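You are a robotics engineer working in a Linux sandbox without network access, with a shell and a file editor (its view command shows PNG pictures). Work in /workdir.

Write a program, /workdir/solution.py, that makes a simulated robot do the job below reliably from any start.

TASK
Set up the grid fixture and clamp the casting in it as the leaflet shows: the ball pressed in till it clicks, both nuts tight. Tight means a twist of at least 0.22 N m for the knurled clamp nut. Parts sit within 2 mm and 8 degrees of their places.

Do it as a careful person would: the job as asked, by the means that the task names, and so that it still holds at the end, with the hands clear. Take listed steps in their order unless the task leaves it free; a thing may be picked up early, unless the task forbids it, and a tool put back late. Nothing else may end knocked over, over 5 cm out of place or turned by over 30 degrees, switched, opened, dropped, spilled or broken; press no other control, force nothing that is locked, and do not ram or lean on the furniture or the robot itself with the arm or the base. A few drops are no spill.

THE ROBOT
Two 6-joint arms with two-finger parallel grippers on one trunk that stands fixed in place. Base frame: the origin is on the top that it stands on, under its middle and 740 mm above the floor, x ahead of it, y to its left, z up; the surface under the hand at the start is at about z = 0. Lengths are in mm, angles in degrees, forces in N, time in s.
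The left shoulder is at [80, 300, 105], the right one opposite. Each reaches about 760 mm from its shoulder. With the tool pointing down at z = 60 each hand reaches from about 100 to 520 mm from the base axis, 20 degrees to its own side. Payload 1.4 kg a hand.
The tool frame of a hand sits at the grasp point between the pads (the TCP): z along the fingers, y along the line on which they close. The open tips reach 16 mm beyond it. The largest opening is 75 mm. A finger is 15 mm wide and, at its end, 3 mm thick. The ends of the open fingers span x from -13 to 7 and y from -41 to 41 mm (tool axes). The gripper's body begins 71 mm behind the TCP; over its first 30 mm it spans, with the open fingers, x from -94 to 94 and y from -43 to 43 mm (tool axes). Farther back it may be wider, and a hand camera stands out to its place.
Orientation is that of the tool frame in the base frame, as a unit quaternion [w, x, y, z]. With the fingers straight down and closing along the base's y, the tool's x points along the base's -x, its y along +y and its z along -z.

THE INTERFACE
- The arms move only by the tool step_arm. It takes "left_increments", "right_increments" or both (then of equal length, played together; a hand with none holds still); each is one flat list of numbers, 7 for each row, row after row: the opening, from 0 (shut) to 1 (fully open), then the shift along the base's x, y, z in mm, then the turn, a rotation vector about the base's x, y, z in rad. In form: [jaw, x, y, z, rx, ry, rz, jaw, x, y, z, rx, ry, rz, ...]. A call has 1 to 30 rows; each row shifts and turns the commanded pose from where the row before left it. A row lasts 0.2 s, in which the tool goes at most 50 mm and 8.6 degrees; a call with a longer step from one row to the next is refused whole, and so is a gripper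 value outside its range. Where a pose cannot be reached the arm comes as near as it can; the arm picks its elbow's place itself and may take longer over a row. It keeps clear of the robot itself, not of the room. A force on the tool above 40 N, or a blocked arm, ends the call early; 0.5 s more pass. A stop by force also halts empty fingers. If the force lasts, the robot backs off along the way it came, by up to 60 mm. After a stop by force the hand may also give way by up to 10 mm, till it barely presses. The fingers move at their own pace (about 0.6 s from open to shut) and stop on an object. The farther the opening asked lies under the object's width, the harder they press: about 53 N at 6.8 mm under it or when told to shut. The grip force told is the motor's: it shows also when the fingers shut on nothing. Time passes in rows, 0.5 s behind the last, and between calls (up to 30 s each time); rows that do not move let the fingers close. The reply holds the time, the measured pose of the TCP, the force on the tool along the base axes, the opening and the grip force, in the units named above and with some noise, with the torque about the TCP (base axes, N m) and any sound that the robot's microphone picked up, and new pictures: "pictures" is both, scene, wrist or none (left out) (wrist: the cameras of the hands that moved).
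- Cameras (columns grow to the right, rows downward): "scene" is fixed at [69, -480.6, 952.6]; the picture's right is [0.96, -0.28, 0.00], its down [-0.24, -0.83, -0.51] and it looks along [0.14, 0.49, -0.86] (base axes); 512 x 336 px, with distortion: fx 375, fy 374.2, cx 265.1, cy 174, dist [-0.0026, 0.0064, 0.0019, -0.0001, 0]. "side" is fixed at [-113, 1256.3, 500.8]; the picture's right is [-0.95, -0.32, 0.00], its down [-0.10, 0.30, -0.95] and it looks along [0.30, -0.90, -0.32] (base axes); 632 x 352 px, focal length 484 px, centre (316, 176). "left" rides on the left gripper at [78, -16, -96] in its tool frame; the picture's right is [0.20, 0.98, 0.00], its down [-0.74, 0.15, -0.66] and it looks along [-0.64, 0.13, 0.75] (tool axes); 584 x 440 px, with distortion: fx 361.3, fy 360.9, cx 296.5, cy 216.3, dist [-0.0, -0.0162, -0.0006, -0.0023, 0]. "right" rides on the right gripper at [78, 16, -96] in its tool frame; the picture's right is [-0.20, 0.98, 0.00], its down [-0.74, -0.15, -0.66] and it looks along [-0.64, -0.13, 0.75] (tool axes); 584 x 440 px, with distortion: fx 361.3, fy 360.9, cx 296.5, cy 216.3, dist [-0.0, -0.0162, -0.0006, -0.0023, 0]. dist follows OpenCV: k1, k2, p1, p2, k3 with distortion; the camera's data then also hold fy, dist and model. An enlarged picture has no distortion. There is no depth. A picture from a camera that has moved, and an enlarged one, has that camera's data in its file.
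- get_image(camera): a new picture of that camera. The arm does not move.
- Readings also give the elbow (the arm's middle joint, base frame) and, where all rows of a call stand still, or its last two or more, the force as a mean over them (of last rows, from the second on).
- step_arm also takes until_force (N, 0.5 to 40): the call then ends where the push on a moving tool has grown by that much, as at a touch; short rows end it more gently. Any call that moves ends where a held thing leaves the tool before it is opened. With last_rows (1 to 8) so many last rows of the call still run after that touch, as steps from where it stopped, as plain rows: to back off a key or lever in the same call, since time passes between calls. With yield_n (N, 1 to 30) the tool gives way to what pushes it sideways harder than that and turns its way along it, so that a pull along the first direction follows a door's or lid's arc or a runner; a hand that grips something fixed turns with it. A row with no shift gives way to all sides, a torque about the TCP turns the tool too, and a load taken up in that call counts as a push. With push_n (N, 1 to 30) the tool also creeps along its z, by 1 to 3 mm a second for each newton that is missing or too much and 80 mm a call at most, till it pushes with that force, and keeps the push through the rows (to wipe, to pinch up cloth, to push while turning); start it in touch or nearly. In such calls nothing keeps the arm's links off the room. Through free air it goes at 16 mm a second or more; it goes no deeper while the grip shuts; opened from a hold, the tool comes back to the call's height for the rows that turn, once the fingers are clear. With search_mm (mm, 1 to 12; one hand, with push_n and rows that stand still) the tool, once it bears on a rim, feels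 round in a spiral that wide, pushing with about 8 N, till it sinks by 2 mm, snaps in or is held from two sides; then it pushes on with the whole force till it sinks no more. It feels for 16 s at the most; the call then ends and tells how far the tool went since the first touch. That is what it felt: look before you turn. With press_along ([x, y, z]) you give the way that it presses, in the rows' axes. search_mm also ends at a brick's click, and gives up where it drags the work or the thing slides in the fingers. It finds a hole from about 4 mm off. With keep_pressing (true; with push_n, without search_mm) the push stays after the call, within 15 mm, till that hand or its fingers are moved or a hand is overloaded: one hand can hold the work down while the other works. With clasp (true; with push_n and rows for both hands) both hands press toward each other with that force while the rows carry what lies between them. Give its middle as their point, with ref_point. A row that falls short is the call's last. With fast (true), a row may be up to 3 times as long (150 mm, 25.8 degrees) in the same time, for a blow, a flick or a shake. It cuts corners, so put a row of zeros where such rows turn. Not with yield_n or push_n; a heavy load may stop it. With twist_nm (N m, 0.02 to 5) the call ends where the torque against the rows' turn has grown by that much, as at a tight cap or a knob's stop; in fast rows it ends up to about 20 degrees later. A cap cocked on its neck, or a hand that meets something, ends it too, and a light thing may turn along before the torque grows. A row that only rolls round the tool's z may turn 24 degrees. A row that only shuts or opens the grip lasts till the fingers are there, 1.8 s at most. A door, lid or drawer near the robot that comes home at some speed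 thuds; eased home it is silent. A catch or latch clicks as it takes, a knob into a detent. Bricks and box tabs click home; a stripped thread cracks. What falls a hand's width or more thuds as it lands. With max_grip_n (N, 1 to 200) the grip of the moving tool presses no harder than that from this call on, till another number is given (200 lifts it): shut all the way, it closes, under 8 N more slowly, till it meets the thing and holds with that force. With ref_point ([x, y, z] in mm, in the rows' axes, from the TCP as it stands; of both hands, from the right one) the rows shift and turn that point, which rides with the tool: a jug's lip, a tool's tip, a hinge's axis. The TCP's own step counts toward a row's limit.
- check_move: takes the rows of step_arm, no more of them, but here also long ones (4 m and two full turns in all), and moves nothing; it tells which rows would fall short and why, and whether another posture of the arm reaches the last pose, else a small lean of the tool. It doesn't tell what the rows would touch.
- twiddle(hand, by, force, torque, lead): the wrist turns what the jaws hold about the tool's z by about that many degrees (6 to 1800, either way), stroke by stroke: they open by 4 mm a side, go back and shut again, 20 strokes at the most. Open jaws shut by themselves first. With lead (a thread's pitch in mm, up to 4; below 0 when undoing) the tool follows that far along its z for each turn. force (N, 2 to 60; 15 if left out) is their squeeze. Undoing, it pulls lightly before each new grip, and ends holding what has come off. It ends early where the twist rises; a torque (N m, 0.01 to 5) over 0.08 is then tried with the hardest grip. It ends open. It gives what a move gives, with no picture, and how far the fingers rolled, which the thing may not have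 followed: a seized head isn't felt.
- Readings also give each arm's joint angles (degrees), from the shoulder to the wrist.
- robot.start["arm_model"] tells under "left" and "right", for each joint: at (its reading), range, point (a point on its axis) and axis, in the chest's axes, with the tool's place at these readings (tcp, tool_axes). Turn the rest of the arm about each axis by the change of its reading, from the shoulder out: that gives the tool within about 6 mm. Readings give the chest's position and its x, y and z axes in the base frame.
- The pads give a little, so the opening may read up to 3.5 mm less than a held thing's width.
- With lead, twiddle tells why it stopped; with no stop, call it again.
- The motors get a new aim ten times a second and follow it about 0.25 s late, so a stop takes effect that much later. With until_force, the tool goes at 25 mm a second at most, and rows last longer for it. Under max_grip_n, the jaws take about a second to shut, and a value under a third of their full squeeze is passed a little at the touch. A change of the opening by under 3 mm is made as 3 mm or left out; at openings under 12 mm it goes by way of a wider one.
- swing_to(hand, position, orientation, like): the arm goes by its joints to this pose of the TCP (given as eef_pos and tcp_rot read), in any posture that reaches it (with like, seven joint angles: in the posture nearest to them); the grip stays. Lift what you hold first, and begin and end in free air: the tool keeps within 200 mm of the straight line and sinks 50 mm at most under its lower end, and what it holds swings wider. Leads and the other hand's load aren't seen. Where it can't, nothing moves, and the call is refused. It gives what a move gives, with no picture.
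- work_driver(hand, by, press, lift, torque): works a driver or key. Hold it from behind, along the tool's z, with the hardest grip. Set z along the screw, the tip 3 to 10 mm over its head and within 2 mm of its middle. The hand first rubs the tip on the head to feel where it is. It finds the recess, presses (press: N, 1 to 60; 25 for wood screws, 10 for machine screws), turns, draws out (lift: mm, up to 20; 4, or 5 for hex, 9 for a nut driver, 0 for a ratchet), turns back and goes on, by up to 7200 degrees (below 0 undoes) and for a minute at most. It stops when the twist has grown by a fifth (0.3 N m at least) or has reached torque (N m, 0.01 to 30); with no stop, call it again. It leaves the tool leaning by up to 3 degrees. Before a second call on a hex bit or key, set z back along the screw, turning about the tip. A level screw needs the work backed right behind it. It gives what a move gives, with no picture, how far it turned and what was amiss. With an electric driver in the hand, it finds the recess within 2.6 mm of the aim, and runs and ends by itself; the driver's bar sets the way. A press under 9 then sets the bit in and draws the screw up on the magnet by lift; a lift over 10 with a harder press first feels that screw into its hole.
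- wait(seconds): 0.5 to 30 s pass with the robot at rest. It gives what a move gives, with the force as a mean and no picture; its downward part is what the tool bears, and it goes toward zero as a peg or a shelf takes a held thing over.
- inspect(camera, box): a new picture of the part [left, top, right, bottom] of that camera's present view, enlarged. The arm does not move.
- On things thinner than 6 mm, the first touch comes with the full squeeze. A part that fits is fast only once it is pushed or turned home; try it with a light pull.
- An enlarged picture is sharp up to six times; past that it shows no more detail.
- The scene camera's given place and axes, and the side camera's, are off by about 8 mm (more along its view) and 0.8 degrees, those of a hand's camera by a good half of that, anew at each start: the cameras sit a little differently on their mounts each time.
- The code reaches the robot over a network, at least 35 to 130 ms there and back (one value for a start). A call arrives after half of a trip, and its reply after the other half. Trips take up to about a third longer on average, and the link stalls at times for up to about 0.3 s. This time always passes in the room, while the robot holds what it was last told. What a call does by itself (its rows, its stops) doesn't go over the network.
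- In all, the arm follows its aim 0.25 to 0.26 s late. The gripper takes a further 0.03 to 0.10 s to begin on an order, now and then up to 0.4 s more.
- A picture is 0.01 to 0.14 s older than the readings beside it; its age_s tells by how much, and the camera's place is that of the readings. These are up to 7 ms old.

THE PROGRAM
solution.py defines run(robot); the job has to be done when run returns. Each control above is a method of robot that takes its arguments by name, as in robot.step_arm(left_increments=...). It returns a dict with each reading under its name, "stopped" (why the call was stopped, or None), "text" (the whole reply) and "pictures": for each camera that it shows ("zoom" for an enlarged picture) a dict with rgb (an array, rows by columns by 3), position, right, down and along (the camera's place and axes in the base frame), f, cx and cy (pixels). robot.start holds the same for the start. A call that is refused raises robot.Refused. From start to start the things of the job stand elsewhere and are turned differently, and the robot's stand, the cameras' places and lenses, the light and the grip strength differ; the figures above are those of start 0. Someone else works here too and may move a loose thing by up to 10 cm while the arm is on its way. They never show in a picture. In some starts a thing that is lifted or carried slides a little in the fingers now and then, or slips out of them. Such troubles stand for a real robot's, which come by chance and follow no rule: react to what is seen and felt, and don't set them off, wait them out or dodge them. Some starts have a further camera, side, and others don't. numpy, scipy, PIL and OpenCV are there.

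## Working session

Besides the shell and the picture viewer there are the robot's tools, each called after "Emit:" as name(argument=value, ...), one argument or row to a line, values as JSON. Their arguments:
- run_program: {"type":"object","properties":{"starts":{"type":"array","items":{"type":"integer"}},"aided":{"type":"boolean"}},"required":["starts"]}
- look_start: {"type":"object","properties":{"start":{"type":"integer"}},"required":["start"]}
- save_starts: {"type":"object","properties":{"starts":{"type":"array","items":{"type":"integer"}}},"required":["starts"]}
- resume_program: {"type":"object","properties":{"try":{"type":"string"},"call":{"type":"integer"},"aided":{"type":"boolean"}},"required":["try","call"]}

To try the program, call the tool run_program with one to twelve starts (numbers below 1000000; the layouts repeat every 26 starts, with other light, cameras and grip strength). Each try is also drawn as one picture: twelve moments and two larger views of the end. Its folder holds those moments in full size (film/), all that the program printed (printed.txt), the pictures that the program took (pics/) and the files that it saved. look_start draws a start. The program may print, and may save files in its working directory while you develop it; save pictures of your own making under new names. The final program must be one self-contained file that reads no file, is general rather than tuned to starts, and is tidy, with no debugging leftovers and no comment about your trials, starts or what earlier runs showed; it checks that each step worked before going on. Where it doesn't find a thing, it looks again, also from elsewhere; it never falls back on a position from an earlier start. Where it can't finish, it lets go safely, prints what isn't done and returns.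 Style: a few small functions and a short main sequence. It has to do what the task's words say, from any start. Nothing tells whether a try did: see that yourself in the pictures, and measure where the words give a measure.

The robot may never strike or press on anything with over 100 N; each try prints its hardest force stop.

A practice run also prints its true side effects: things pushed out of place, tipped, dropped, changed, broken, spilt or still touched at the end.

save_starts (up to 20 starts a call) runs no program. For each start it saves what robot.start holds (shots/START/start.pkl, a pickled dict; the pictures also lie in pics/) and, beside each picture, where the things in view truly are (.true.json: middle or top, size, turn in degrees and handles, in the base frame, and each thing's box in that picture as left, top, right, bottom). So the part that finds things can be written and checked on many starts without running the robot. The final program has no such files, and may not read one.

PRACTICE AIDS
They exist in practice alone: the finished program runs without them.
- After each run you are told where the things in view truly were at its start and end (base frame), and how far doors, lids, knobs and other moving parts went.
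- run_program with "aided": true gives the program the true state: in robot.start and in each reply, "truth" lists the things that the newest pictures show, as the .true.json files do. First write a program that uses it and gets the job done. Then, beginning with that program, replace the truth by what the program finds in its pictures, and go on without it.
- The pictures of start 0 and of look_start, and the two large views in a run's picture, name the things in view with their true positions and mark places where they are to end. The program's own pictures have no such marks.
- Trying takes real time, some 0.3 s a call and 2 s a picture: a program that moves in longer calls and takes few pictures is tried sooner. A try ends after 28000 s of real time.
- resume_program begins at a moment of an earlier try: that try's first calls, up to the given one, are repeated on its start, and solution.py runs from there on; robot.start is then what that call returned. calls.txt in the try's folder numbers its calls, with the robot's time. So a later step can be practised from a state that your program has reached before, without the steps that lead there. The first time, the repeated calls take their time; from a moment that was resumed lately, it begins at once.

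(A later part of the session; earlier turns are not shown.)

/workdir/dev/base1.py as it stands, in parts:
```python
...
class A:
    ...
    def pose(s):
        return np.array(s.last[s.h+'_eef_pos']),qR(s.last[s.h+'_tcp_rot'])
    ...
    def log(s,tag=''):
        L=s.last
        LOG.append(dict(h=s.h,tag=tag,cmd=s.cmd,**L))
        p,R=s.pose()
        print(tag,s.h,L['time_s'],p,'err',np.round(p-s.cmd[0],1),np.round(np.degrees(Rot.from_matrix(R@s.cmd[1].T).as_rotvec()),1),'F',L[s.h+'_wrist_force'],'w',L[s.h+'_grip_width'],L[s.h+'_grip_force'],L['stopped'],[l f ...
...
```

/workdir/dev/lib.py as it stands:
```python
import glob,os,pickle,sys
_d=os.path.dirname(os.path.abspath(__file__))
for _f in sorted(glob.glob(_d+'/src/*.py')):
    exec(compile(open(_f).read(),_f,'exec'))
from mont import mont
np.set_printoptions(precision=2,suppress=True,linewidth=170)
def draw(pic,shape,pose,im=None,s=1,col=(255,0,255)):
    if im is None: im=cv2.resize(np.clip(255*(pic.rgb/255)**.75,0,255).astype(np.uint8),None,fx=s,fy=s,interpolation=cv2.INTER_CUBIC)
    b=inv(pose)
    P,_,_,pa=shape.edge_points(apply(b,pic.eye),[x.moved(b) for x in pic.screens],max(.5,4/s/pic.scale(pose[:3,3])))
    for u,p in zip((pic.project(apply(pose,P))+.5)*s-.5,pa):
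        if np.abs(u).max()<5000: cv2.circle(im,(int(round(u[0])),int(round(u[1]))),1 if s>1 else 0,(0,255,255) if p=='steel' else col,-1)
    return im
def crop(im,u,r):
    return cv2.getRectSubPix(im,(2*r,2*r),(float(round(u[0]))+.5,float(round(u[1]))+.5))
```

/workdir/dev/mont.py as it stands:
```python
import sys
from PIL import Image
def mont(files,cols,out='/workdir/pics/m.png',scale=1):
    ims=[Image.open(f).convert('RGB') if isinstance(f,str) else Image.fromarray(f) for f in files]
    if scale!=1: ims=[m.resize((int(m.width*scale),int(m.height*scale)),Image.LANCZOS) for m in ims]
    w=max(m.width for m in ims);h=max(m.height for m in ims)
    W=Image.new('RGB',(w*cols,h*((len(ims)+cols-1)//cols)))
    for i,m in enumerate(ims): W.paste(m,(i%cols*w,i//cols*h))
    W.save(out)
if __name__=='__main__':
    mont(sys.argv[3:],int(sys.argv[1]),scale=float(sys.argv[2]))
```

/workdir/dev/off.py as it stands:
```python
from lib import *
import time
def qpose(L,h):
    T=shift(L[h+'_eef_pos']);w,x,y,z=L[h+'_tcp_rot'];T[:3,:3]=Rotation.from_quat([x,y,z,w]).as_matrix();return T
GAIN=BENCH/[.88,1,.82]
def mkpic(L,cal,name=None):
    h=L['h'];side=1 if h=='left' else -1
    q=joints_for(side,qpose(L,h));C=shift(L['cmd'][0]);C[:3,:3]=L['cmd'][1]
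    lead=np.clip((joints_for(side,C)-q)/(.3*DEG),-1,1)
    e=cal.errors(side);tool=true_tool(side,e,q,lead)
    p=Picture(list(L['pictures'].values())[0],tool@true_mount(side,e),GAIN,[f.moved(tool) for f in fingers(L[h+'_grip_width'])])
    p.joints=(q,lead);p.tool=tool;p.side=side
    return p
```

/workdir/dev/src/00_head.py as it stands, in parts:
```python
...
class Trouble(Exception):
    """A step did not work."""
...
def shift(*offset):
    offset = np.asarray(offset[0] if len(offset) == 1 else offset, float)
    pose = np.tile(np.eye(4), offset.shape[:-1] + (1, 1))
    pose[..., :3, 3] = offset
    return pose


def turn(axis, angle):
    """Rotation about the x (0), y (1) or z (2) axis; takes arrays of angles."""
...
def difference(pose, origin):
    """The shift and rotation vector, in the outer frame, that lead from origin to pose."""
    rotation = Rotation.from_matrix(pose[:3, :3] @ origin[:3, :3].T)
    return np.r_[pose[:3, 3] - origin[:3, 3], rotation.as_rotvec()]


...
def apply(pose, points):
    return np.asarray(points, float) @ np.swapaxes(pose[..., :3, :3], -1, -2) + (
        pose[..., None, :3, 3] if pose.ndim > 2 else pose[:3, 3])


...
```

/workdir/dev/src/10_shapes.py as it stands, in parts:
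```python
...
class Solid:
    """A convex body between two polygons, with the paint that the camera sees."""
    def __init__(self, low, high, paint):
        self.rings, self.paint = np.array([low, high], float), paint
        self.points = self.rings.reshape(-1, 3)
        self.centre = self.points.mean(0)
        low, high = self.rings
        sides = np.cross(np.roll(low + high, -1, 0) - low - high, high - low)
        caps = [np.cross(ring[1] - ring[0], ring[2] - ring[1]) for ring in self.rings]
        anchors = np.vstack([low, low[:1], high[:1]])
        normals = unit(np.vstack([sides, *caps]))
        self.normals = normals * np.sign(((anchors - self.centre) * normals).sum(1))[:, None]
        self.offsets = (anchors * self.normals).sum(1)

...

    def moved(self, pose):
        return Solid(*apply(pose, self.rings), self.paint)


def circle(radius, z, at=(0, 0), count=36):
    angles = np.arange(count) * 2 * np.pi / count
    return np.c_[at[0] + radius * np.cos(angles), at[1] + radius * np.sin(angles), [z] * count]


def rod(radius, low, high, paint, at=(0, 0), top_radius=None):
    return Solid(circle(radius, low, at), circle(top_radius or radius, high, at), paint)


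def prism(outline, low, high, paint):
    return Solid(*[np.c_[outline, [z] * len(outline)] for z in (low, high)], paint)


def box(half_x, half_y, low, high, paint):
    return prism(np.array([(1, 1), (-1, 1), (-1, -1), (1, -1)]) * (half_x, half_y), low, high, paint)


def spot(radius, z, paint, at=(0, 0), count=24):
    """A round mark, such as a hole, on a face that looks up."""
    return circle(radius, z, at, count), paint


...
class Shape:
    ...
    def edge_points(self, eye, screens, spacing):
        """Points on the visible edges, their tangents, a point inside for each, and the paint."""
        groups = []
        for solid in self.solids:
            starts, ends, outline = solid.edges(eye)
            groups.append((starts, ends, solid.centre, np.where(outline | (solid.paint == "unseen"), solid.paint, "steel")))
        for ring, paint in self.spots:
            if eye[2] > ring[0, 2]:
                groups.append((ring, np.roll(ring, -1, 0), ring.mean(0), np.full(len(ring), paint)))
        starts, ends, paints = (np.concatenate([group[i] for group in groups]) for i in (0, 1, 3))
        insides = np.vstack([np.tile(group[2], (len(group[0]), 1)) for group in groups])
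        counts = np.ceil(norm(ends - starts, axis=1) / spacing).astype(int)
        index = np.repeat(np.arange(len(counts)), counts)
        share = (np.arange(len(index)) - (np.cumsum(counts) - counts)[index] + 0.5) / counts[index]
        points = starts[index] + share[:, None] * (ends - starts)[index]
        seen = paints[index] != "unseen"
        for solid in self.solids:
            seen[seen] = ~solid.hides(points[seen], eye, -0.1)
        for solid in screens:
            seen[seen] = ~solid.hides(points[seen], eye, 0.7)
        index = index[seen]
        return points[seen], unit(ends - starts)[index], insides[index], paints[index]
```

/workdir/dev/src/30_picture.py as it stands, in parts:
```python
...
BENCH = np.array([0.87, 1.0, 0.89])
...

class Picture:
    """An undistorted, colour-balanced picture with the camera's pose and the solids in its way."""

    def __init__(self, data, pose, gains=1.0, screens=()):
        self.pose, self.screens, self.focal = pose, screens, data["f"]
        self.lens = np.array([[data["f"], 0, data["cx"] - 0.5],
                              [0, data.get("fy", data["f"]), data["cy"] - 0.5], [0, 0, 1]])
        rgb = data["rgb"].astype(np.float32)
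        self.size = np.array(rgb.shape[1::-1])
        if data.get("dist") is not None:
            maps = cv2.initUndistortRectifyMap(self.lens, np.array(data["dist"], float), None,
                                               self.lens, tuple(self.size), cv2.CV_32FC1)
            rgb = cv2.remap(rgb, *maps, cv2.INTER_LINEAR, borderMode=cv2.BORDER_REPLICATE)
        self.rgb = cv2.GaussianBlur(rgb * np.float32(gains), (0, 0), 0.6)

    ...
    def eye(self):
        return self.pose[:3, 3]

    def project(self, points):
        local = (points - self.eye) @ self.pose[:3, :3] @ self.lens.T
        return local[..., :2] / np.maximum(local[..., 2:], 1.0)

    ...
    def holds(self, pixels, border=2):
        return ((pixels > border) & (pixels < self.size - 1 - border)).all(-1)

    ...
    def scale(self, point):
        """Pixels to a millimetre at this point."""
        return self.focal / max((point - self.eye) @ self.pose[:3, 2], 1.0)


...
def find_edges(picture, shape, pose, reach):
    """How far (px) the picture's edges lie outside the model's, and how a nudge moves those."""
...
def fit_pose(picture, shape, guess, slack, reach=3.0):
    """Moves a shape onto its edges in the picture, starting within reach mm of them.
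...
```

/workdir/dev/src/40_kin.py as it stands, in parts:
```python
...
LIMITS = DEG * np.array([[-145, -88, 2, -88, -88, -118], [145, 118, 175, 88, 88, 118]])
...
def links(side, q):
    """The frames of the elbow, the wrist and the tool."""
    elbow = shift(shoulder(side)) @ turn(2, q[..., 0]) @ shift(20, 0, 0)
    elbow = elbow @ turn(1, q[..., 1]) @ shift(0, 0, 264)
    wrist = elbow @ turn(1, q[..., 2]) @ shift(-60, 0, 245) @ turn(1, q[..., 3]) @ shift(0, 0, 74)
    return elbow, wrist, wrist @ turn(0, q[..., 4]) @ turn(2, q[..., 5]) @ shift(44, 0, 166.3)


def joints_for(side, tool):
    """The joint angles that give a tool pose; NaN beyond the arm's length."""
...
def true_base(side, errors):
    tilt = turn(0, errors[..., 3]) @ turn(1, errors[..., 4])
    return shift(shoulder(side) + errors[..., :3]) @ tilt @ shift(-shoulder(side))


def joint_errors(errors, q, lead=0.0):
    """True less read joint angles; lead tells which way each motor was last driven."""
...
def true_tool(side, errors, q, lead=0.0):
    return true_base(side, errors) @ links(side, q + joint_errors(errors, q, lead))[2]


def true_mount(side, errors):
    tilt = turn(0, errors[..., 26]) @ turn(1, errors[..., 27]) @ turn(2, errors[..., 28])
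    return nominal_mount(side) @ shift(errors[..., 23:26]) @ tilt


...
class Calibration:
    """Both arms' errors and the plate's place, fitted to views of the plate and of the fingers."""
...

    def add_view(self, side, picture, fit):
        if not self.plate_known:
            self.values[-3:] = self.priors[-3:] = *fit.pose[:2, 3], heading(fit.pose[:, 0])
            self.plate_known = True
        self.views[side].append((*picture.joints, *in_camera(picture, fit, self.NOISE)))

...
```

View /workdir/pics/m.png

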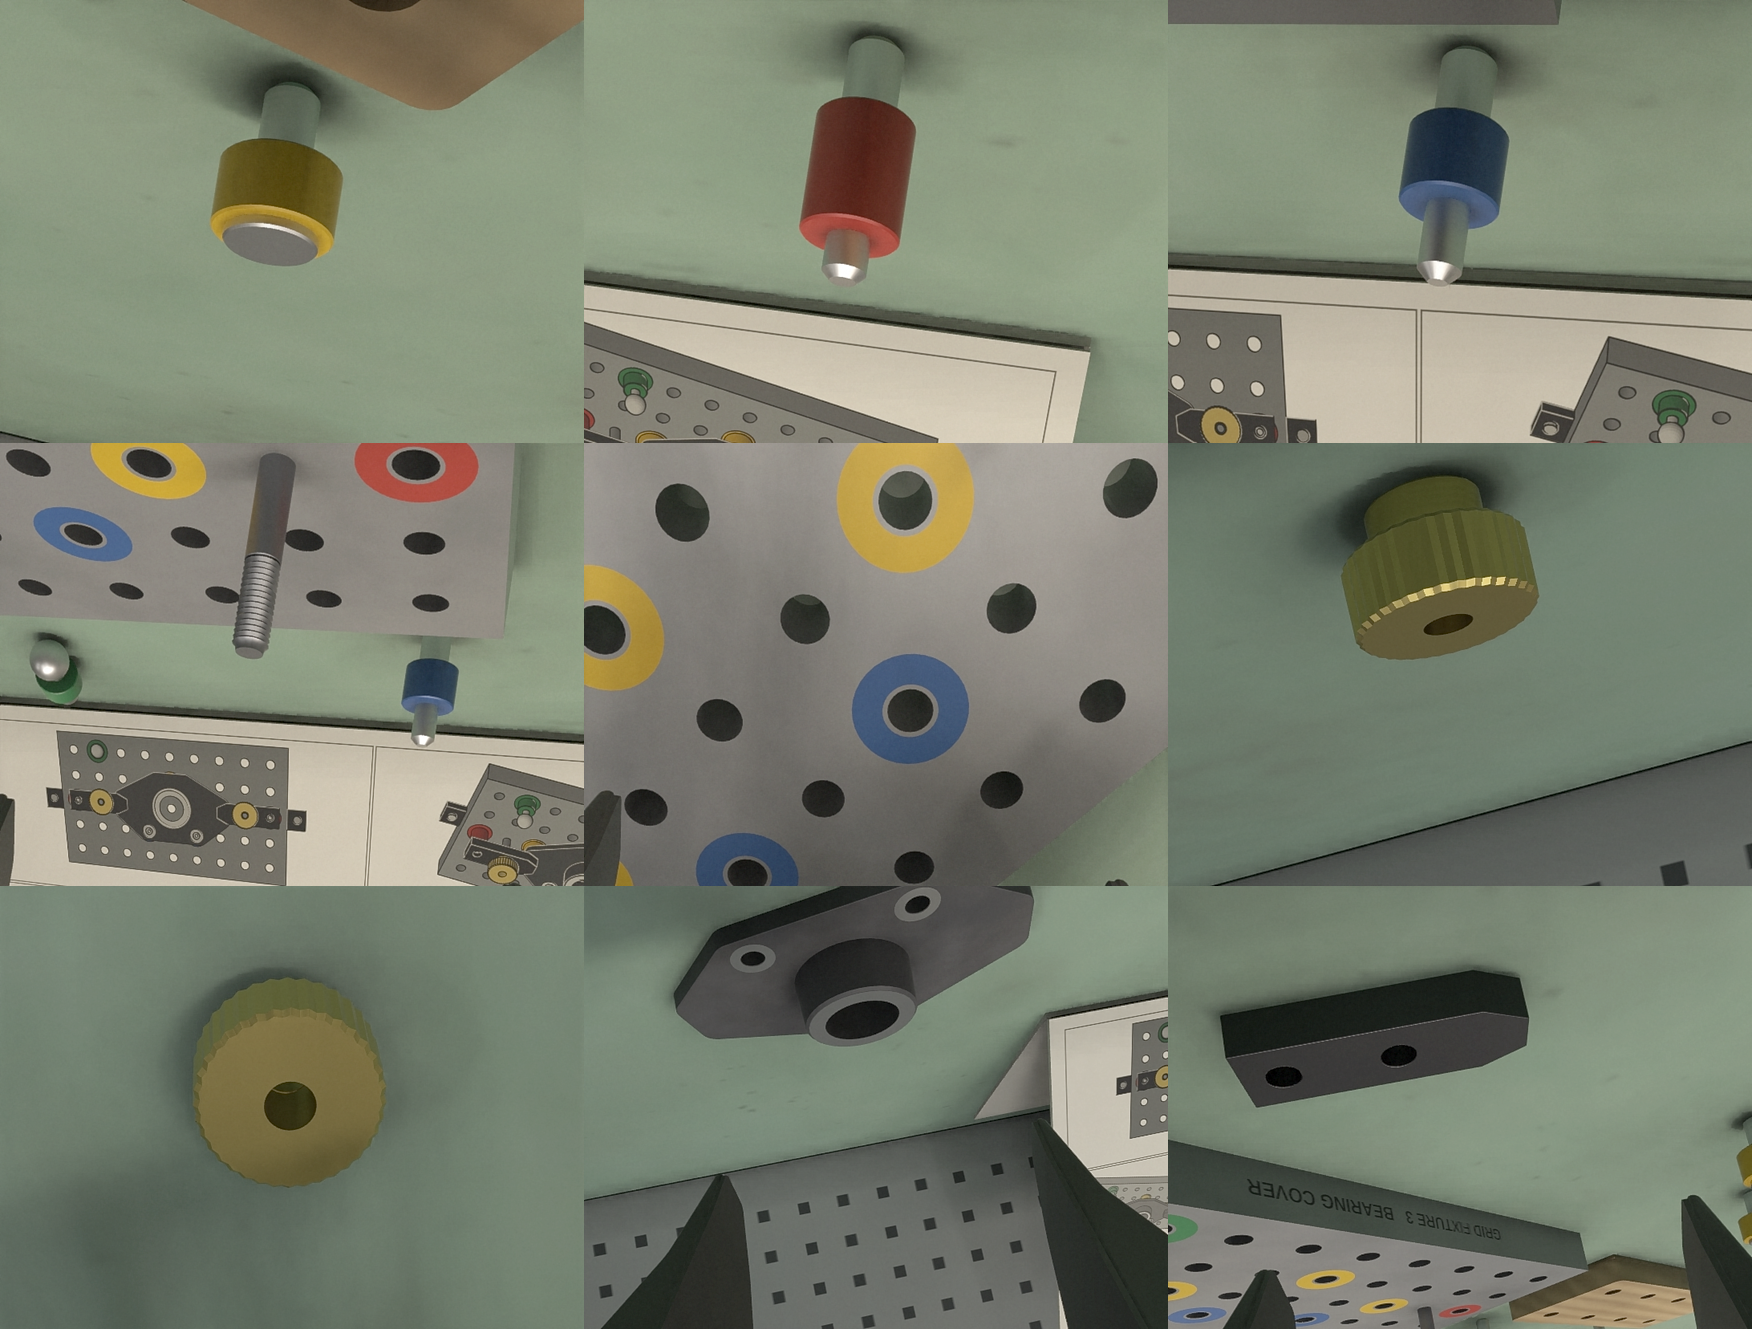

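```bash
cd /workdir/dev; cat > t6.py <<'E'
from off import *
cal=Calibration();cal.values=pickle.load(open('cal0.pkl','rb'))
LOGS=pickle.load(open('../runs/006_start0/log.pkl','rb'))
def peg(p,paint):
    sh,R,h,r2,h2,c,r3,rs=p
    return Shape([rod(rs,-sh+1,0,'steel'),rod(rs-1,-sh,-sh+1,'steel',top_radius=rs),rod(R,0,h,paint),rod(r2,h,h2-c,'steel'),rod(r2,h2-c,h2,'steel',top_radius=r3)])
def nut(p,paint):
    return Shape([rod(p[0],0,p[1],paint),rod(p[2],p[1],20,paint)],[spot(p[3],20,'dark')])
def cost(pic,S,pose):
    f=fit_pose(pic,S,pose,[10,10,10,1*DEG,1*DEG,1e-4],reach=.8)
    g,r,t,pa=find_edges(pic,S,f.pose,5)
    t=t/np.where(pa=='steel',.4,1)
    return -(t*np.exp(-g**2/2/1.2**2)).mean(),f
def opt(pic,mk,p,pose,free):
    p=np.array(p,float)
    c,f=cost(pic,mk(p),pose)
    for st in (1,.5,.25,.12):
        for it in range(2):
          for i in free:
            for s in (st,-st):
                while True:
                    q=p.copy();q[i]+=s
                    c2,f2=cost(pic,mk(q),f.pose)
                    if c2<c-1e-4: p,c,f=q,c2,f2
                    else: break
    return p,c,f
ims=[]
for i,xy,mk,p,free,z in [(2,(415,449),lambda p:peg(p,'yellow'),[14,11,12,8,14,.5,7.6,5],[0,2,3,4,7],14),
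   (6,(428,298),lambda p:peg(p,'red'),[14,9,22,4,29,2,2.5,5],[0,2,3,4,5,6,7],14),
   (10,(473,181),lambda p:peg(p,'blue'),[14,9,12,4,27,3,1.5,5],[0,2,3,4,5,6,7],14),
   (19,(482,-339),lambda p:nut(p,'brass'),[10.5,8,16,4.2],[0,1,3],0),
   (22,(482,-339),lambda p:nut(p,'brass'),[10.5,8,16,4.2],[3],0)]:
    pic=mkpic(LOGS[i],cal)
    g=shift(*xy,z)
    if i>15 and not pic.holds(pic.project(g[:3,3])): g=shift(359,-123,z)
    best=max((fit_pose(pic,mk(np.array(p,float)),shift(dx,dy,0)@g,[10,10,3,1*DEG,1*DEG,1e-4],reach=4) for dx in (-6,0,6) for dy in (-6,0,6)),key=lambda f:f.support)
    p,c,f=opt(pic,mk,p,best.pose,free)
    print(i,p,c,f.pose[:3,3],f.support)
    ims.append(crop(draw(pic,mk(p),f.pose,s=2),2*pic.project(apply(f.pose,[0,0,8])),290))
mont(ims,3)
E
time python3 t6.py
```

```text
2 [14.   11.   11.24  8.38 13.62  0.5   7.6   5.  ] -0.7676736385469626 [419.54 455.73  14.32] 0.7416651958638841
6 [14.12  9.   23.5   4.   29.62  2.    3.    5.12] -0.6735376547608181 [437.32 305.08  11.9 ] 0.6856062120861477
10 [14.13  9.   13.    4.12 27.88  2.88  0.13  5.12] -0.7809188017805745 [484.55 188.17  11.79] 0.7436942721378555
19 [13.63  8.12 16.    2.7 ] -0.22261132200116637 [ 499.87 -333.78   -3.82] 0.23077386955389753
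22 [10.5  8.  16.   1.2] -0.061214464650376055 [ 487.77 -337.89    2.39] 0.05556794694952062
real	0m11.397s
user	0m11.447s
sys	0m0.124s
```

View /workdir/pics/m.png

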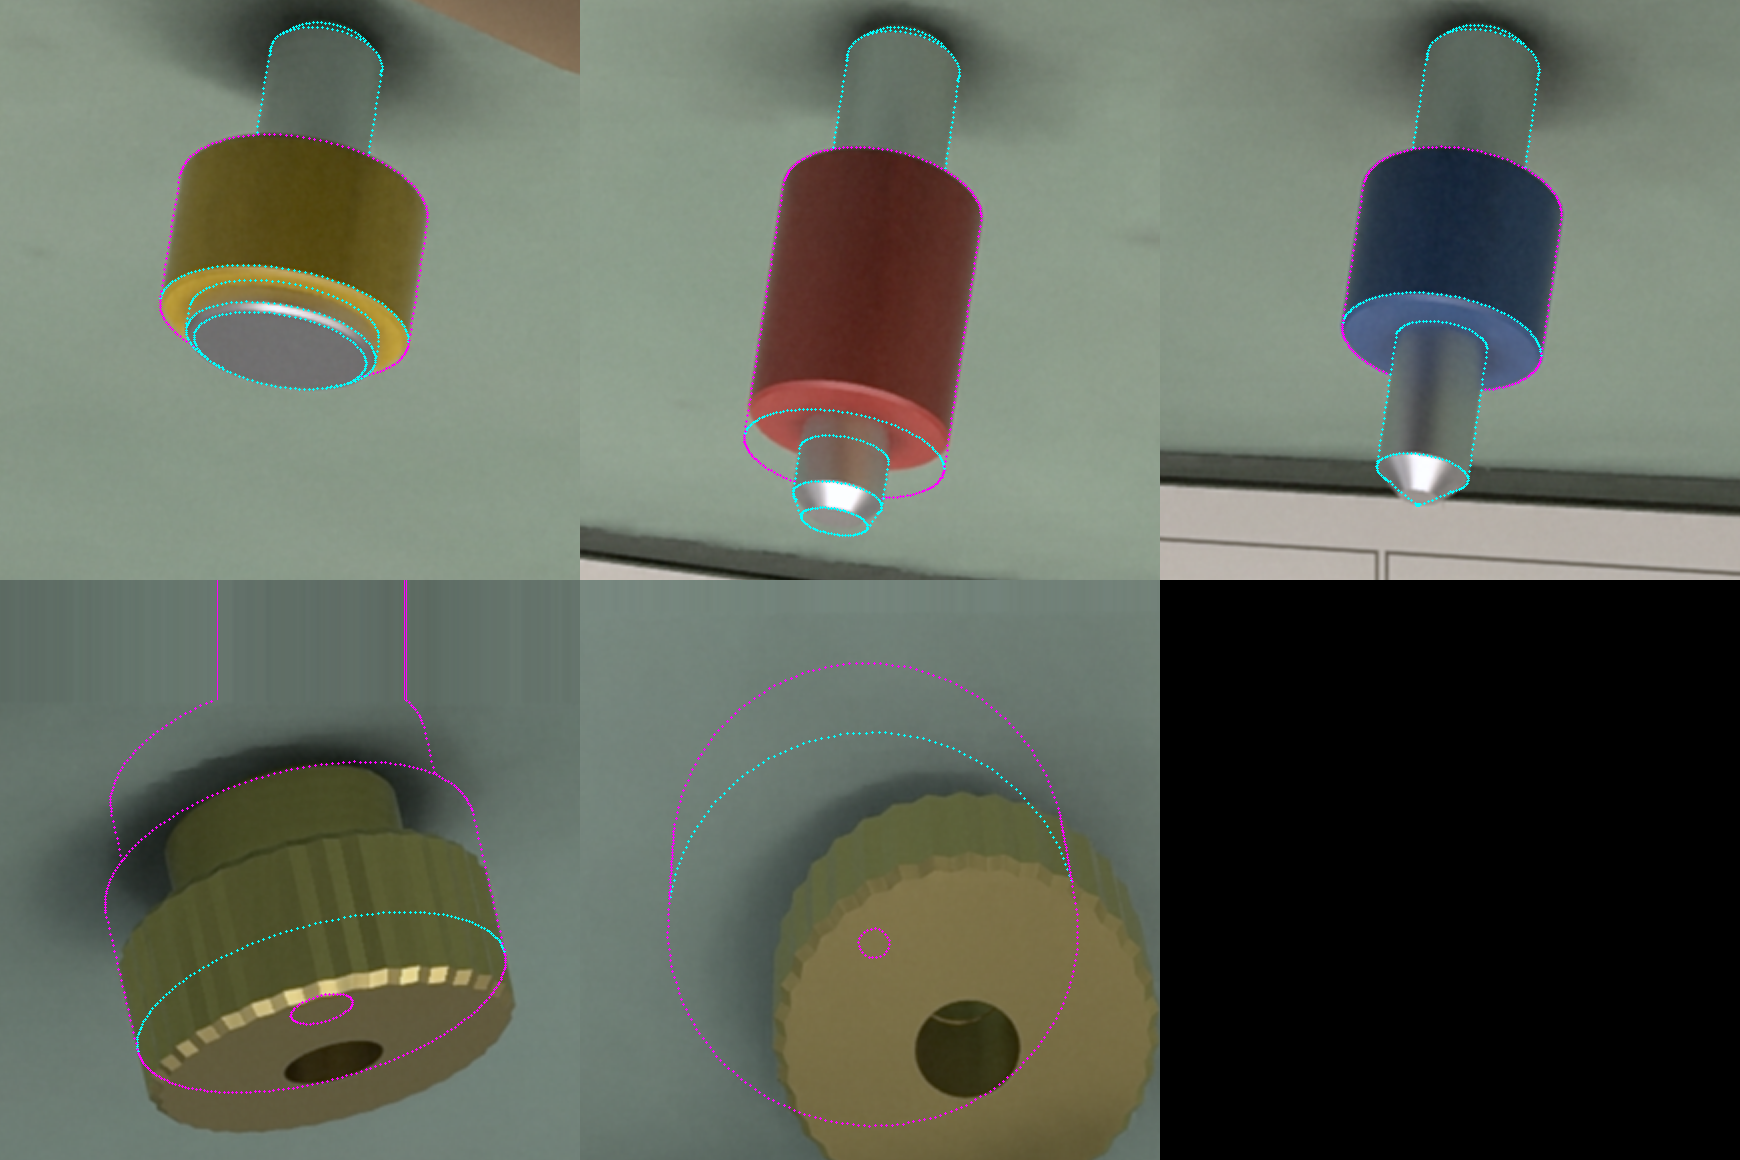

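```bash
cd /workdir; ls runs/008_start0/pics | head -30; df -h /workdir | tail -1; cat runs/008_start0/calls.txt | head -8 | cut -c1-200; python3 - <<'E'
import pickle,sys,numpy as np,json,glob
sys.path.insert(0,'dev')
from mont import mont
L=[l for l in pickle.load(open('runs/008_start0/log.pkl','rb')) if l['tag']=='side']
print(len(L),L[0]['text'], L[0]['left_joint angles'],L[4]['left_joint angles'])
g=lambda m:np.uint8(255*(m/255)**.6)
mont([g(L[i]['pictures']['zoom']['rgb']) for i in (0,4)]+['start0/pics/000_side.png'],2)
S=set()
for f in glob.glob('shots/*/pics/*.true.json'):
    for t in json.load(open(f))['things']: S.add((t['name'],tuple(t['size'])))
print(S)
E
```

```text
000_left.json
000_left.png
000_right.json
000_right.png
000_scene.json
000_scene.png
000_side.json
000_side.png
001_left.json
001_left.png
002_zoom.json
002_zoom.png
003_zoom.json
003_zoom.png
004_left.json
004_left.png
005_zoom.json
005_zoom.png
006_zoom.json
006_zoom.png
007_left.json
007_left.png
009_zoom.json
009_zoom.png
010_zoom.json
010_zoom.png
011_left.json
011_left.png
012_zoom.json
012_zoom.png
/dev/vda        252G  1.6G   80G   2% /
1 2.4 s step_arm
2 2.5 s inspect
3 2.6 s inspect
4 4.6 s step_arm
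5 4.7 s inspect
6 4.8 s inspect
7 8.6 s step_arm
8 8.7 s inspect
8 2.50 times; it has an f, cx and cy of its own [-14.7, 18.8, 0.0, 89.1, 77.5, 108.9, 13.3] [-6.5, 13.5, 0.0, 99.3, 75.5, 108.5, -66.7]
{('yellow rest pad', (22.0, 22.0, 28.0)), ('green tooling ball', (18.0, 18.0, 48.0)), ('locator block', (190.0, 92.0, 18.0)), ('blue locating pin', (18.0, 18.0, 41.0)), ('black strap clamp', (75.0, 24.0, 12.0)), ('knurled clamp nut', (32.0, 32.0, 20.0)), ('red heel post', (18.0, 18.0, 43.0)), ('bearing cover casting', (142.0, 82.0, 26.0)), ('fixture leaflet', (420.0, 193.0, 265.0))}
```

View /workdir/pics/m.png

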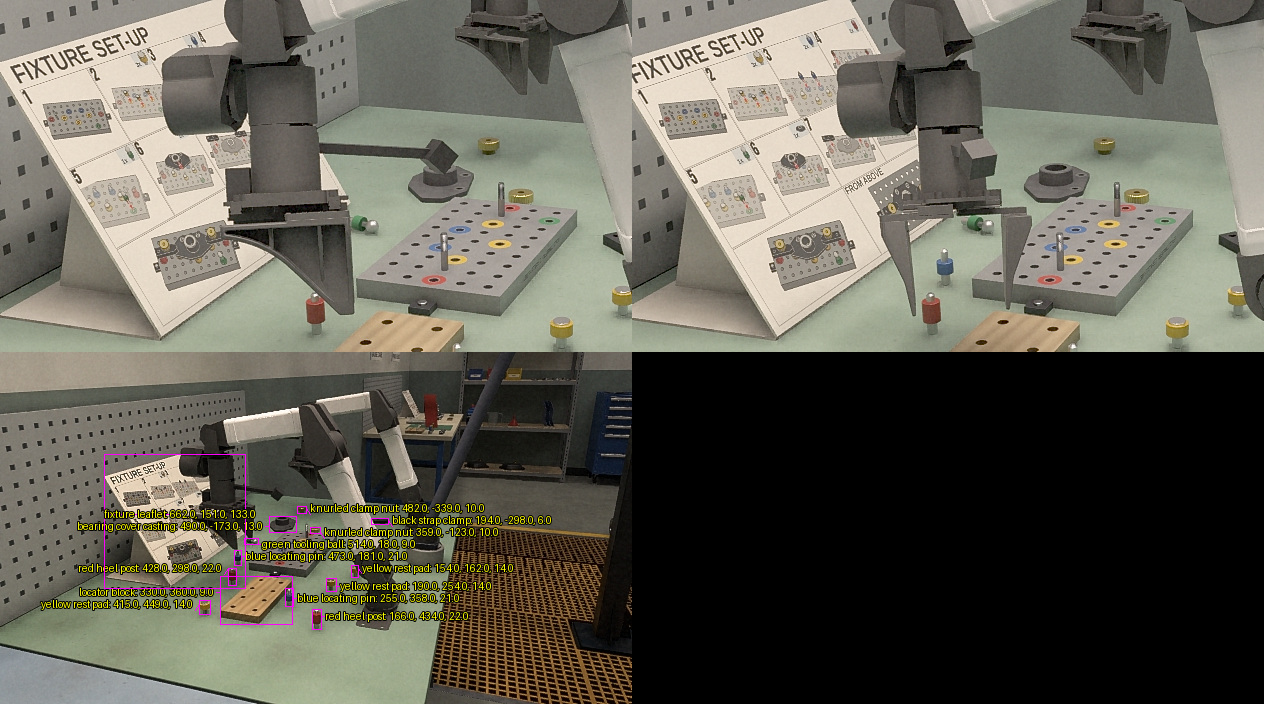

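```bash
cd /workdir/dev; python3 - <<'E'
import re
s=open('src/10_shapes.py').read()
s=s.replace('''        self.centre = self.points.mean(0)
''','''        self.centre = self.points.mean(0)
        self.radius = norm(self.points - self.centre, axis=1).max()
''')
s=s.replace('''    def moved(self, pose):
        return Solid(*apply(pose, self.rings), self.paint)
''','''    def moved(self, pose):
        return Solid(*apply(pose, self.rings), self.paint)

    def distance(self, points):
        """At least how far the hull of the points lies outside; they run along the last axis but one."""
        return ((points @ self.normals.T).min(-2) - self.offsets).max(-1)


def gaps_between(solids, poses, obstacles, far=40.0):
    """For each pose of the solids, the least gap to an obstacle, up to far."""
    gaps, backs = np.full(len(poses), far), inv(poses)
    for solid in solids:
        centres, points = apply(poses, [solid.centre]), apply(poses, solid.points)
        for other in obstacles:
            near = other.distance(centres) - solid.radius < gaps
            if near.any():
                gap = np.maximum(other.distance(points[near]), solid.distance(apply(backs[near], other.points)))
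                gaps[near] = np.minimum(gaps[near], gap)
    return gaps
''')
s=s.replace('''def rod(radius, low, high, paint, at=(0, 0), top_radius=None):
    return Solid(circle(radius, low, at), circle(top_radius or radius, high, at), paint)
''','''def rod(radius, low, high, paint="unseen", at=(0, 0), top_radius=None):
    count = 12 if paint == "unseen" else 36
    return Solid(circle(radius, low, at, count), circle(top_radius or radius, high, at, count), paint)
''')
s=s.replace('def prism(outline, low, high, paint):','def prism(outline, low, high, paint="unseen"):')
s=s.replace('''def box(half_x, half_y, low, high, paint):
    return prism(np.array([(1, 1), (-1, 1), (-1, -1), (1, -1)]) * (half_x, half_y), low, high, paint)''','''def box(half_x, half_y, low, high, at=(0, 0)):
    return prism(np.array([(1, 1), (-1, 1), (-1, -1), (1, -1)]) * (half_x, half_y) + at, low, high)''')
s=s.replace('''            groups.append((starts, ends, solid.centre, np.where(outline | (solid.paint == "unseen"), solid.paint, "steel")))''','''            crease = "unseen" if solid.paint in ("unseen", "finger") else "steel"
            groups.append((starts, ends, solid.centre, np.where(outline, solid.paint, crease)))''')
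open('src/10_shapes.py','w').write(s)
E
cat > src/20_parts.py <<'E'
# ---------------------------------------------------------------- the things

PITCH, TOP, SHANK = 30.0, 20.0, 14.0
RINGS = {"yellow": [(-2, 0), (0, -1), (2, 0)], "blue": [(-1, 1), (1, 1)],
         "red": [(-4, 0), (4, 0)], "green": [(3, -2)]}
STUDS, STUD_TOP = [(-3, 0), (3, 0)], 55.0
HOLES = np.array([(i, j) for i in range(-4, 5) for j in range(-2, 3) if (i, j) not in STUDS])
PLATE = Shape([box(135, 75, -TOP, 0), box(165, 12, -TOP, 0)]
              + [rod(4.2, 0, STUD_TOP, at=PITCH * np.array(at)) for at in STUDS],
              [spot(5.1, 0, "dark", at, 16) for at in PITCH * HOLES])
TABLE = box(2000, 2000, -200, 0)
STANDS = [rod(55, 0, 600, at=(-15, 0)), rod(60, 0, 170, at=(60, 300)), rod(60, 0, 170, at=(60, -300))]
LEAFLET = Solid(box(100, 215, 0, 1, (100, 0)).rings[0], box(35, 215, 270, 271, (165, 0)).rings[0], "unseen")
BLOCK = box(95, 46, 0, 18)
WRIST = box(65, 32, -215, -135, (-32, 0))


def fingers(width):
    """The two fingers in the tool frame."""
    solids = []
    for side in (1, -1):
        rings = [[(x, side * (width / 2 + y), z) for x, y in
                  ((front, inner), (front, outer), (back, outer), (back, inner))]
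                 for z, back, front, inner, outer in
                 ((16, -6, 6.5, 0, 3), (-9, -28, 7, 0.7, 7.5), (-40, -55, 7.5, 1.7, 18),
                  (-49, -75, 7.5, 2, 21), (-53, -95, 7.5, 2, 22))]
        solids += [Solid(low, high, "unseen" if low[0][2] < 0 else "finger")
                   for low, high in zip(rings, rings[1:])]
    return solids


def hand(side, width):
    """The fingers, the gripper's body, its motor and the camera on its stalk."""
    return fingers(width) + [box(51, max(42, width / 2 + 22), -86, -53, (-44, 0)),
                             rod(30, -200, -86, at=(-44, 0)), box(55, 10, -127, -100, (30, -10 * side)),
                             rod(16, -121, -91, at=(87, -18 * side))]


E
cat > src/60_arm.py <<'E'
# ---------------------------------------------------------------- moving an arm

DITHER = DEG * np.array([0.5, 1, -1, 1, 0.8, 0.5])
OPEN = 75.0


class Arm:
    """One arm: its last readings, its motors' aim and what it holds."""

    def __init__(self, robot, side, calibration):
        self.robot, self.side, self.calibration = robot, side, calibration
        self.name = "left" if side > 0 else "right"
        self.reading, self.opening, self.load = robot.start, OPEN, []
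        self.aim, self.gains = self.joints, None
        self.rest = DEG * np.array([75 * side, -25, 95, 75, 0, 0])

    def read(self, key):
        return np.array(self.reading[f"{self.name}_{key}"], float)

    @property
    def errors(self):
        return self.calibration.errors(self.side)

    @property
    def joints(self):
        pose = shift(self.read("eef_pos"))
        pose[:3, :3] = Rotation.from_quat(np.roll(self.read("tcp_rot"), -1)).as_matrix()
        return joints_for(self.side, pose)

    @property
    def lead(self):
        return np.clip((self.aim - self.joints) / (0.3 * DEG), -1, 1)

    @property
    def tool(self):
        return true_tool(self.side, self.errors, self.joints, self.lead)

    def joints_at(self, tools):
        q = joints_for(self.side, inv(true_base(self.side, self.errors)) @ tools)
        return q - joint_errors(self.errors, q)

    def gaps(self, q, obstacles, opening=None, load=None):
        """How far the hand and its load stay from the obstacles at each row of joint angles."""
        tools = true_tool(self.side, self.errors, q)
        solids = hand(self.side, opening or self.opening) + (self.load if load is None else load)
        return np.minimum(gaps_between(solids, tools, obstacles),
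                          gaps_between([WRIST], tools @ shift(-44, 0, 0) @ turn(2, -q[:, 5]), obstacles))

    def call(self, control, **arguments):
        self.reading = {**self.reading, **getattr(self.robot, control)(**arguments)}

    def rows(self, stations, step=35.0):
        """Rows of joint angles from the present aim through the stations."""
        rows = [self.aim]
        for q in stations:
            poses = links(self.side, np.linspace(rows[-1], q, 9))[2]
            rates = 8 * np.array([difference(*pair) for pair in zip(poses[1:], poses)])
            count = max(norm(rates[:, :3], axis=1).max() / step, norm(rates[:, 3:], axis=1).max() / (7.5 * DEG))
            rows.extend(np.linspace(rows[-1], q, int(count) + 2)[1:])
        return np.array(rows[1:])

    def play(self, rows, **options):
        """Steps through rows of joint angles and tells whether that was stopped."""
        for first in range(0, len(rows), 30):
            poses = links(self.side, np.vstack([self.aim, rows[first:first + 30]]))[2]
            steps = [[self.opening / OPEN, *difference(*pair)] for pair in zip(poses[1:], poses)]
            self.call("step_arm", pictures="none", **{f"{self.name}_increments": np.ravel(steps).tolist()}, **options)
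            self.aim = self.joints if self.reading["stopped"] else rows[first:first + 30][-1]
            if self.reading["stopped"]:
                return True
        return False

    def travel(self, goal, obstacles):
        """Goes to these joint angles, with the arm raised as much as the obstacles need."""
        needed = min(25, self.gaps(np.array([self.aim, goal]), obstacles).min() - 1)
        routes = []
        for lift in DEG * np.array([0, 6, 12, 20, 30, 45]):
            raised = [np.maximum(q - lift * np.eye(6)[1], LIMITS[0] + 3 * DEG) for q in (self.aim, goal)]
            stations = raised + [goal] if lift else [goal]
            routes.append((self.gaps(self.rows(stations, 15), obstacles).min(), stations))
            if routes[-1][0] >= needed:
                break
        gap, stations = max(routes, key=lambda route: route[0])
        if gap < min(needed, 8):
            raise Trouble(f"the {self.name} hand has no free way")
        if self.play(self.rows(stations + [goal])):
            raise Trouble(f"the {self.name} arm was stopped on its way")

    def settle(self, tool, tolerance=0.5):
        """Goes straight to a near pose and shakes off the joints' friction there."""
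        goal = self.joints_at(tool)
        for _ in range(3):
            shakes = np.linspace(1.4, 0.3, 20) * (-1) ** np.arange(20)
            if self.play(np.vstack([self.rows([goal], 12), goal + shakes[:, None] * DITHER, goal])):
                raise Trouble(f"the {self.name} arm was stopped")
            self.aim = self.joints
            if norm(self.tool[:3, 3] - tool[:3, 3]) < tolerance:
                break

    def look(self, point=None, span=None):
        """A picture from the hand's camera; with a point, one enlarged to about span mm round it."""
        if point is None:
            self.call("get_image", camera=self.name)
            return self.picture(self.reading["pictures"][self.name])
        whole = self.picture(self.robot.start["pictures"][self.name])
        half = whole.size / 2 * np.clip(span * whole.scale(point) / whole.size[1], 1 / 6, 1)
        middle = np.clip(whole.project(point), half, whole.size - half)
        self.call("inspect", camera=self.name, box=np.r_[middle - half, middle + half].round().astype(int).tolist())
        return self.picture(self.reading["pictures"]["zoom"])

    def picture(self, data):
        if self.gains is None:
            self.gains = balance(self.robot.start["pictures"][self.name]["rgb"])
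        picture = Picture(data, self.gains)
        picture.side, picture.joints, picture.width = self.side, (self.joints, self.lead), self.read("grip_width")
        return self.calibration.place(picture)


E
python3 - <<'E'
s=open('/workdir/dev/src/30_picture.py').read()
s=s.replace('''class Picture:''','''def balance(rgb):
    """The gains that give the green bench its known colour."""
    colours = rgb.reshape(-1, 3) + 1.0
    colours = colours[colours[:, 1] > 60] / colours[colours[:, 1] > 60, 1:2]
    return BENCH / np.median(colours[(colours[:, 0] < 0.97) & (colours.sum(1) < 2.86)], 0)


class Picture:''')
s=s.replace('''    def __init__(self, data, pose, gains=1.0, screens=()):
        self.pose, self.screens, self.focal = pose, screens, data["f"]''','''    def __init__(self, data, gains):
        self.pose, self.screens, self.focal = np.eye(4), [], data["f"]''')
open('/workdir/dev/src/30_picture.py','w').write(s)
s=open('/workdir/dev/src/40_kin.py').read()
s=s.replace('''    def add_view(self, side, picture, fit):''','''    def place(self, picture):
        """Gives a picture its camera's pose, as now reckoned."""
        errors = self.errors(picture.side)
        picture.tool = true_tool(picture.side, errors, *picture.joints)
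        picture.pose = picture.tool @ true_mount(picture.side, errors)
        picture.screens = [solid.moved(picture.tool) for solid in fingers(picture.width)]
        return picture

    def add_view(self, picture, fit):''').replace('self.views[side].append((*picture','self.views[picture.side].append((*picture')
open('/workdir/dev/src/40_kin.py','w').write(s)
E
cat > rec.py <<'E'

# ---- development recorder
import pickle as _pk, time as _tm, traceback as _tb
np.set_printoptions(precision=2,suppress=True,linewidth=200)
class Rec:
    def __init__(s,robot):
        s._r=robot;s.Refused=robot.Refused;s.start=robot.start;s.f=open('log.pkl','wb');s.n=0;s.txt=open('notes.txt','w');s.put('start',{},robot.start)
    def put(s,name,k,r):
        r=dict(r);r['pictures']={c:{**p,'rgb':cv2.imencode('.png',p['rgb'],[cv2.IMWRITE_PNG_COMPRESSION,1])[1]} for c,p in (r.get('pictures') or {}).items()}
        _pk.dump((name,k,r),s.f);s.f.flush();s.last=r
    def __getattr__(s,name):
        def f(**k):
            s.n+=1
            try: r=getattr(s._r,name)(**k)
            except s.Refused as e:
                s.put(name,k,{'refused':str(e)});note('REFUSED',name,e);raise
            s.put(name,k,r)
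            x=[l for l in r['text'].split('\n') if not l.startswith(('left','right','time','chest'))]
            if name not in('inspect','get_image') and (x or r.get('stopped')): note('  >',name,r.get('stopped'),x)
            return r
        return f
REC=None
def note(*a):
    if REC is None: print(*a);return
    print(f"[{REC.n} {REC.last.get('time_s',0):.0f}]",*a,file=REC.txt,flush=True)
def tw(a,b): return difference(a,b)*[1,1,1,1/DEG,1/DEG,1/DEG]
_run=run
def run(robot):
    global REC
    REC=Rec(robot);t=_tm.time();c=_tm.process_time()
    try: _run(REC)
    except Exception: note(_tb.format_exc());print(_tb.format_exc()[-600:])
    print('calls',REC.n,'real',round(_tm.time()-t),'cpu',round(_tm.process_time()-c))
E
cat > build.py <<'E'
import sys,glob,re,os
d=os.path.dirname(os.path.abspath(__file__))
s=''.join(open(f).read() for f in sorted(glob.glob(d+'/src/*.py')))
if sys.argv[1:]==['final']:
    s=re.sub(r'(?m)^ *note\(.*\n','',s).rstrip()+'\n'
else:
    for f in sys.argv[1:]: s+='\n'+open(f).read()
    s+=open(d+'/rec.py').read()
compile(s,'s','exec');open(d+'/../solution.py','w').write(s)
E
cat >> lib.py <<'E'
def note(*a): print(*a)
def tw(a,b): return difference(a,b)*[1,1,1,1/DEG,1/DEG,1/DEG]
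def load(run):
    out=[]
    with open(glob.glob(f'/workdir/runs/{run}*/log.pkl')[0],'rb') as f:
        while True:
            try: out.append(pickle.load(f))
            except EOFError: return out
def dec(r):
    return {**r,'pictures':{c:{**p,'rgb':cv2.imdecode(p['rgb'],1)} for c,p in r.get('pictures',{}).items()}}
def gam(m,g=.75): return np.clip(255*(np.clip(m,0,255)/255)**g,0,255).astype(np.uint8)
E
cat > t7.py <<'E'
from lib import *
class R: start=pickle.load(open('../shots/0/start.pkl','rb'))
cal=Calibration();a=Arm(R,1,cal)
print(links(1,a.rest)[2],links(1,a.rest)[0][:3,3],a.joints/DEG)
for s in range(20):
    st=pickle.load(open(f'../shots/{s}/start.pkl','rb'))
    print(s,[balance(st['pictures'][c]['rgb']) for c in ('left','right')])
mont([pickle.load(open(f'../shots/{s}/start.pkl','rb'))['pictures'][c]['rgb'] for s in range(20) for c in ('left','right')],8,scale=.42)
E
python3 t7.py
```

```text
[[ -0.21  -0.97   0.15 116.92]
 [ -0.79   0.26   0.55 512.43]
 [ -0.57   0.    -0.82 262.36]
 [  0.     0.     0.     1.  ]] [ 36.3  211.55 344.27] [-0.57 25.31 73.77 81.83  0.47 -0.68]
0 [array([0.97, 1.  , 1.11]), array([1.02, 1.  , 1.05])]
1 [array([1.07, 1.  , 0.95]), array([1.02, 1.  , 0.95])]
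2 [array([0.95, 1.  , 1.14]), array([0.99, 1.  , 1.08])]
3 [array([0.99, 1.  , 1.07]), array([0.99, 1.  , 1.05])]
4 [array([0.97, 1.  , 1.09]), array([1.01, 1.  , 1.06])]
5 [array([1.02, 1.  , 0.98]), array([0.95, 1.  , 1.04])]
6 [array([0.9 , 1.  , 1.16]), array([0.95, 1.  , 1.09])]
7 [array([0.91, 1.  , 1.18]), array([0.95, 1.  , 1.15])]
8 [array([0.95, 1.  , 1.17]), array([0.95, 1.  , 1.11])]
9 [array([0.97, 1.  , 1.08]), array([0.94, 1.  , 1.1 ])]
10 [array([1.03, 1.  , 1.04]), array([1.04, 1.  , 1.01])]
11 [array([0.93, 1.  , 1.09]), array([0.97, 1.  , 1.04])]
12 [array([0.99, 1.  , 1.08]), array([0.99, 1.  , 1.06])]
13 [array([0.95, 1.  , 1.11]), array([0.96, 1.  , 1.1 ])]
14 [array([1.03, 1.  , 1.05]), array([1.03, 1.  , 1.03])]
15 [array([0.95, 1.  , 1.16]), array([0.95, 1.  , 1.11])]
16 [array([0.96, 1.  , 1.12]), array([0.95, 1.  , 1.1 ])]
17 [array([0.91, 1.  , 1.18]), array([0.92, 1.  , 1.14])]
18 [array([1.  , 1.  , 1.06]), array([1.  , 1.  , 1.03])]
19 [array([0.95, 1.  , 1.16]), array([0.98, 1.  , 1.13])]
```

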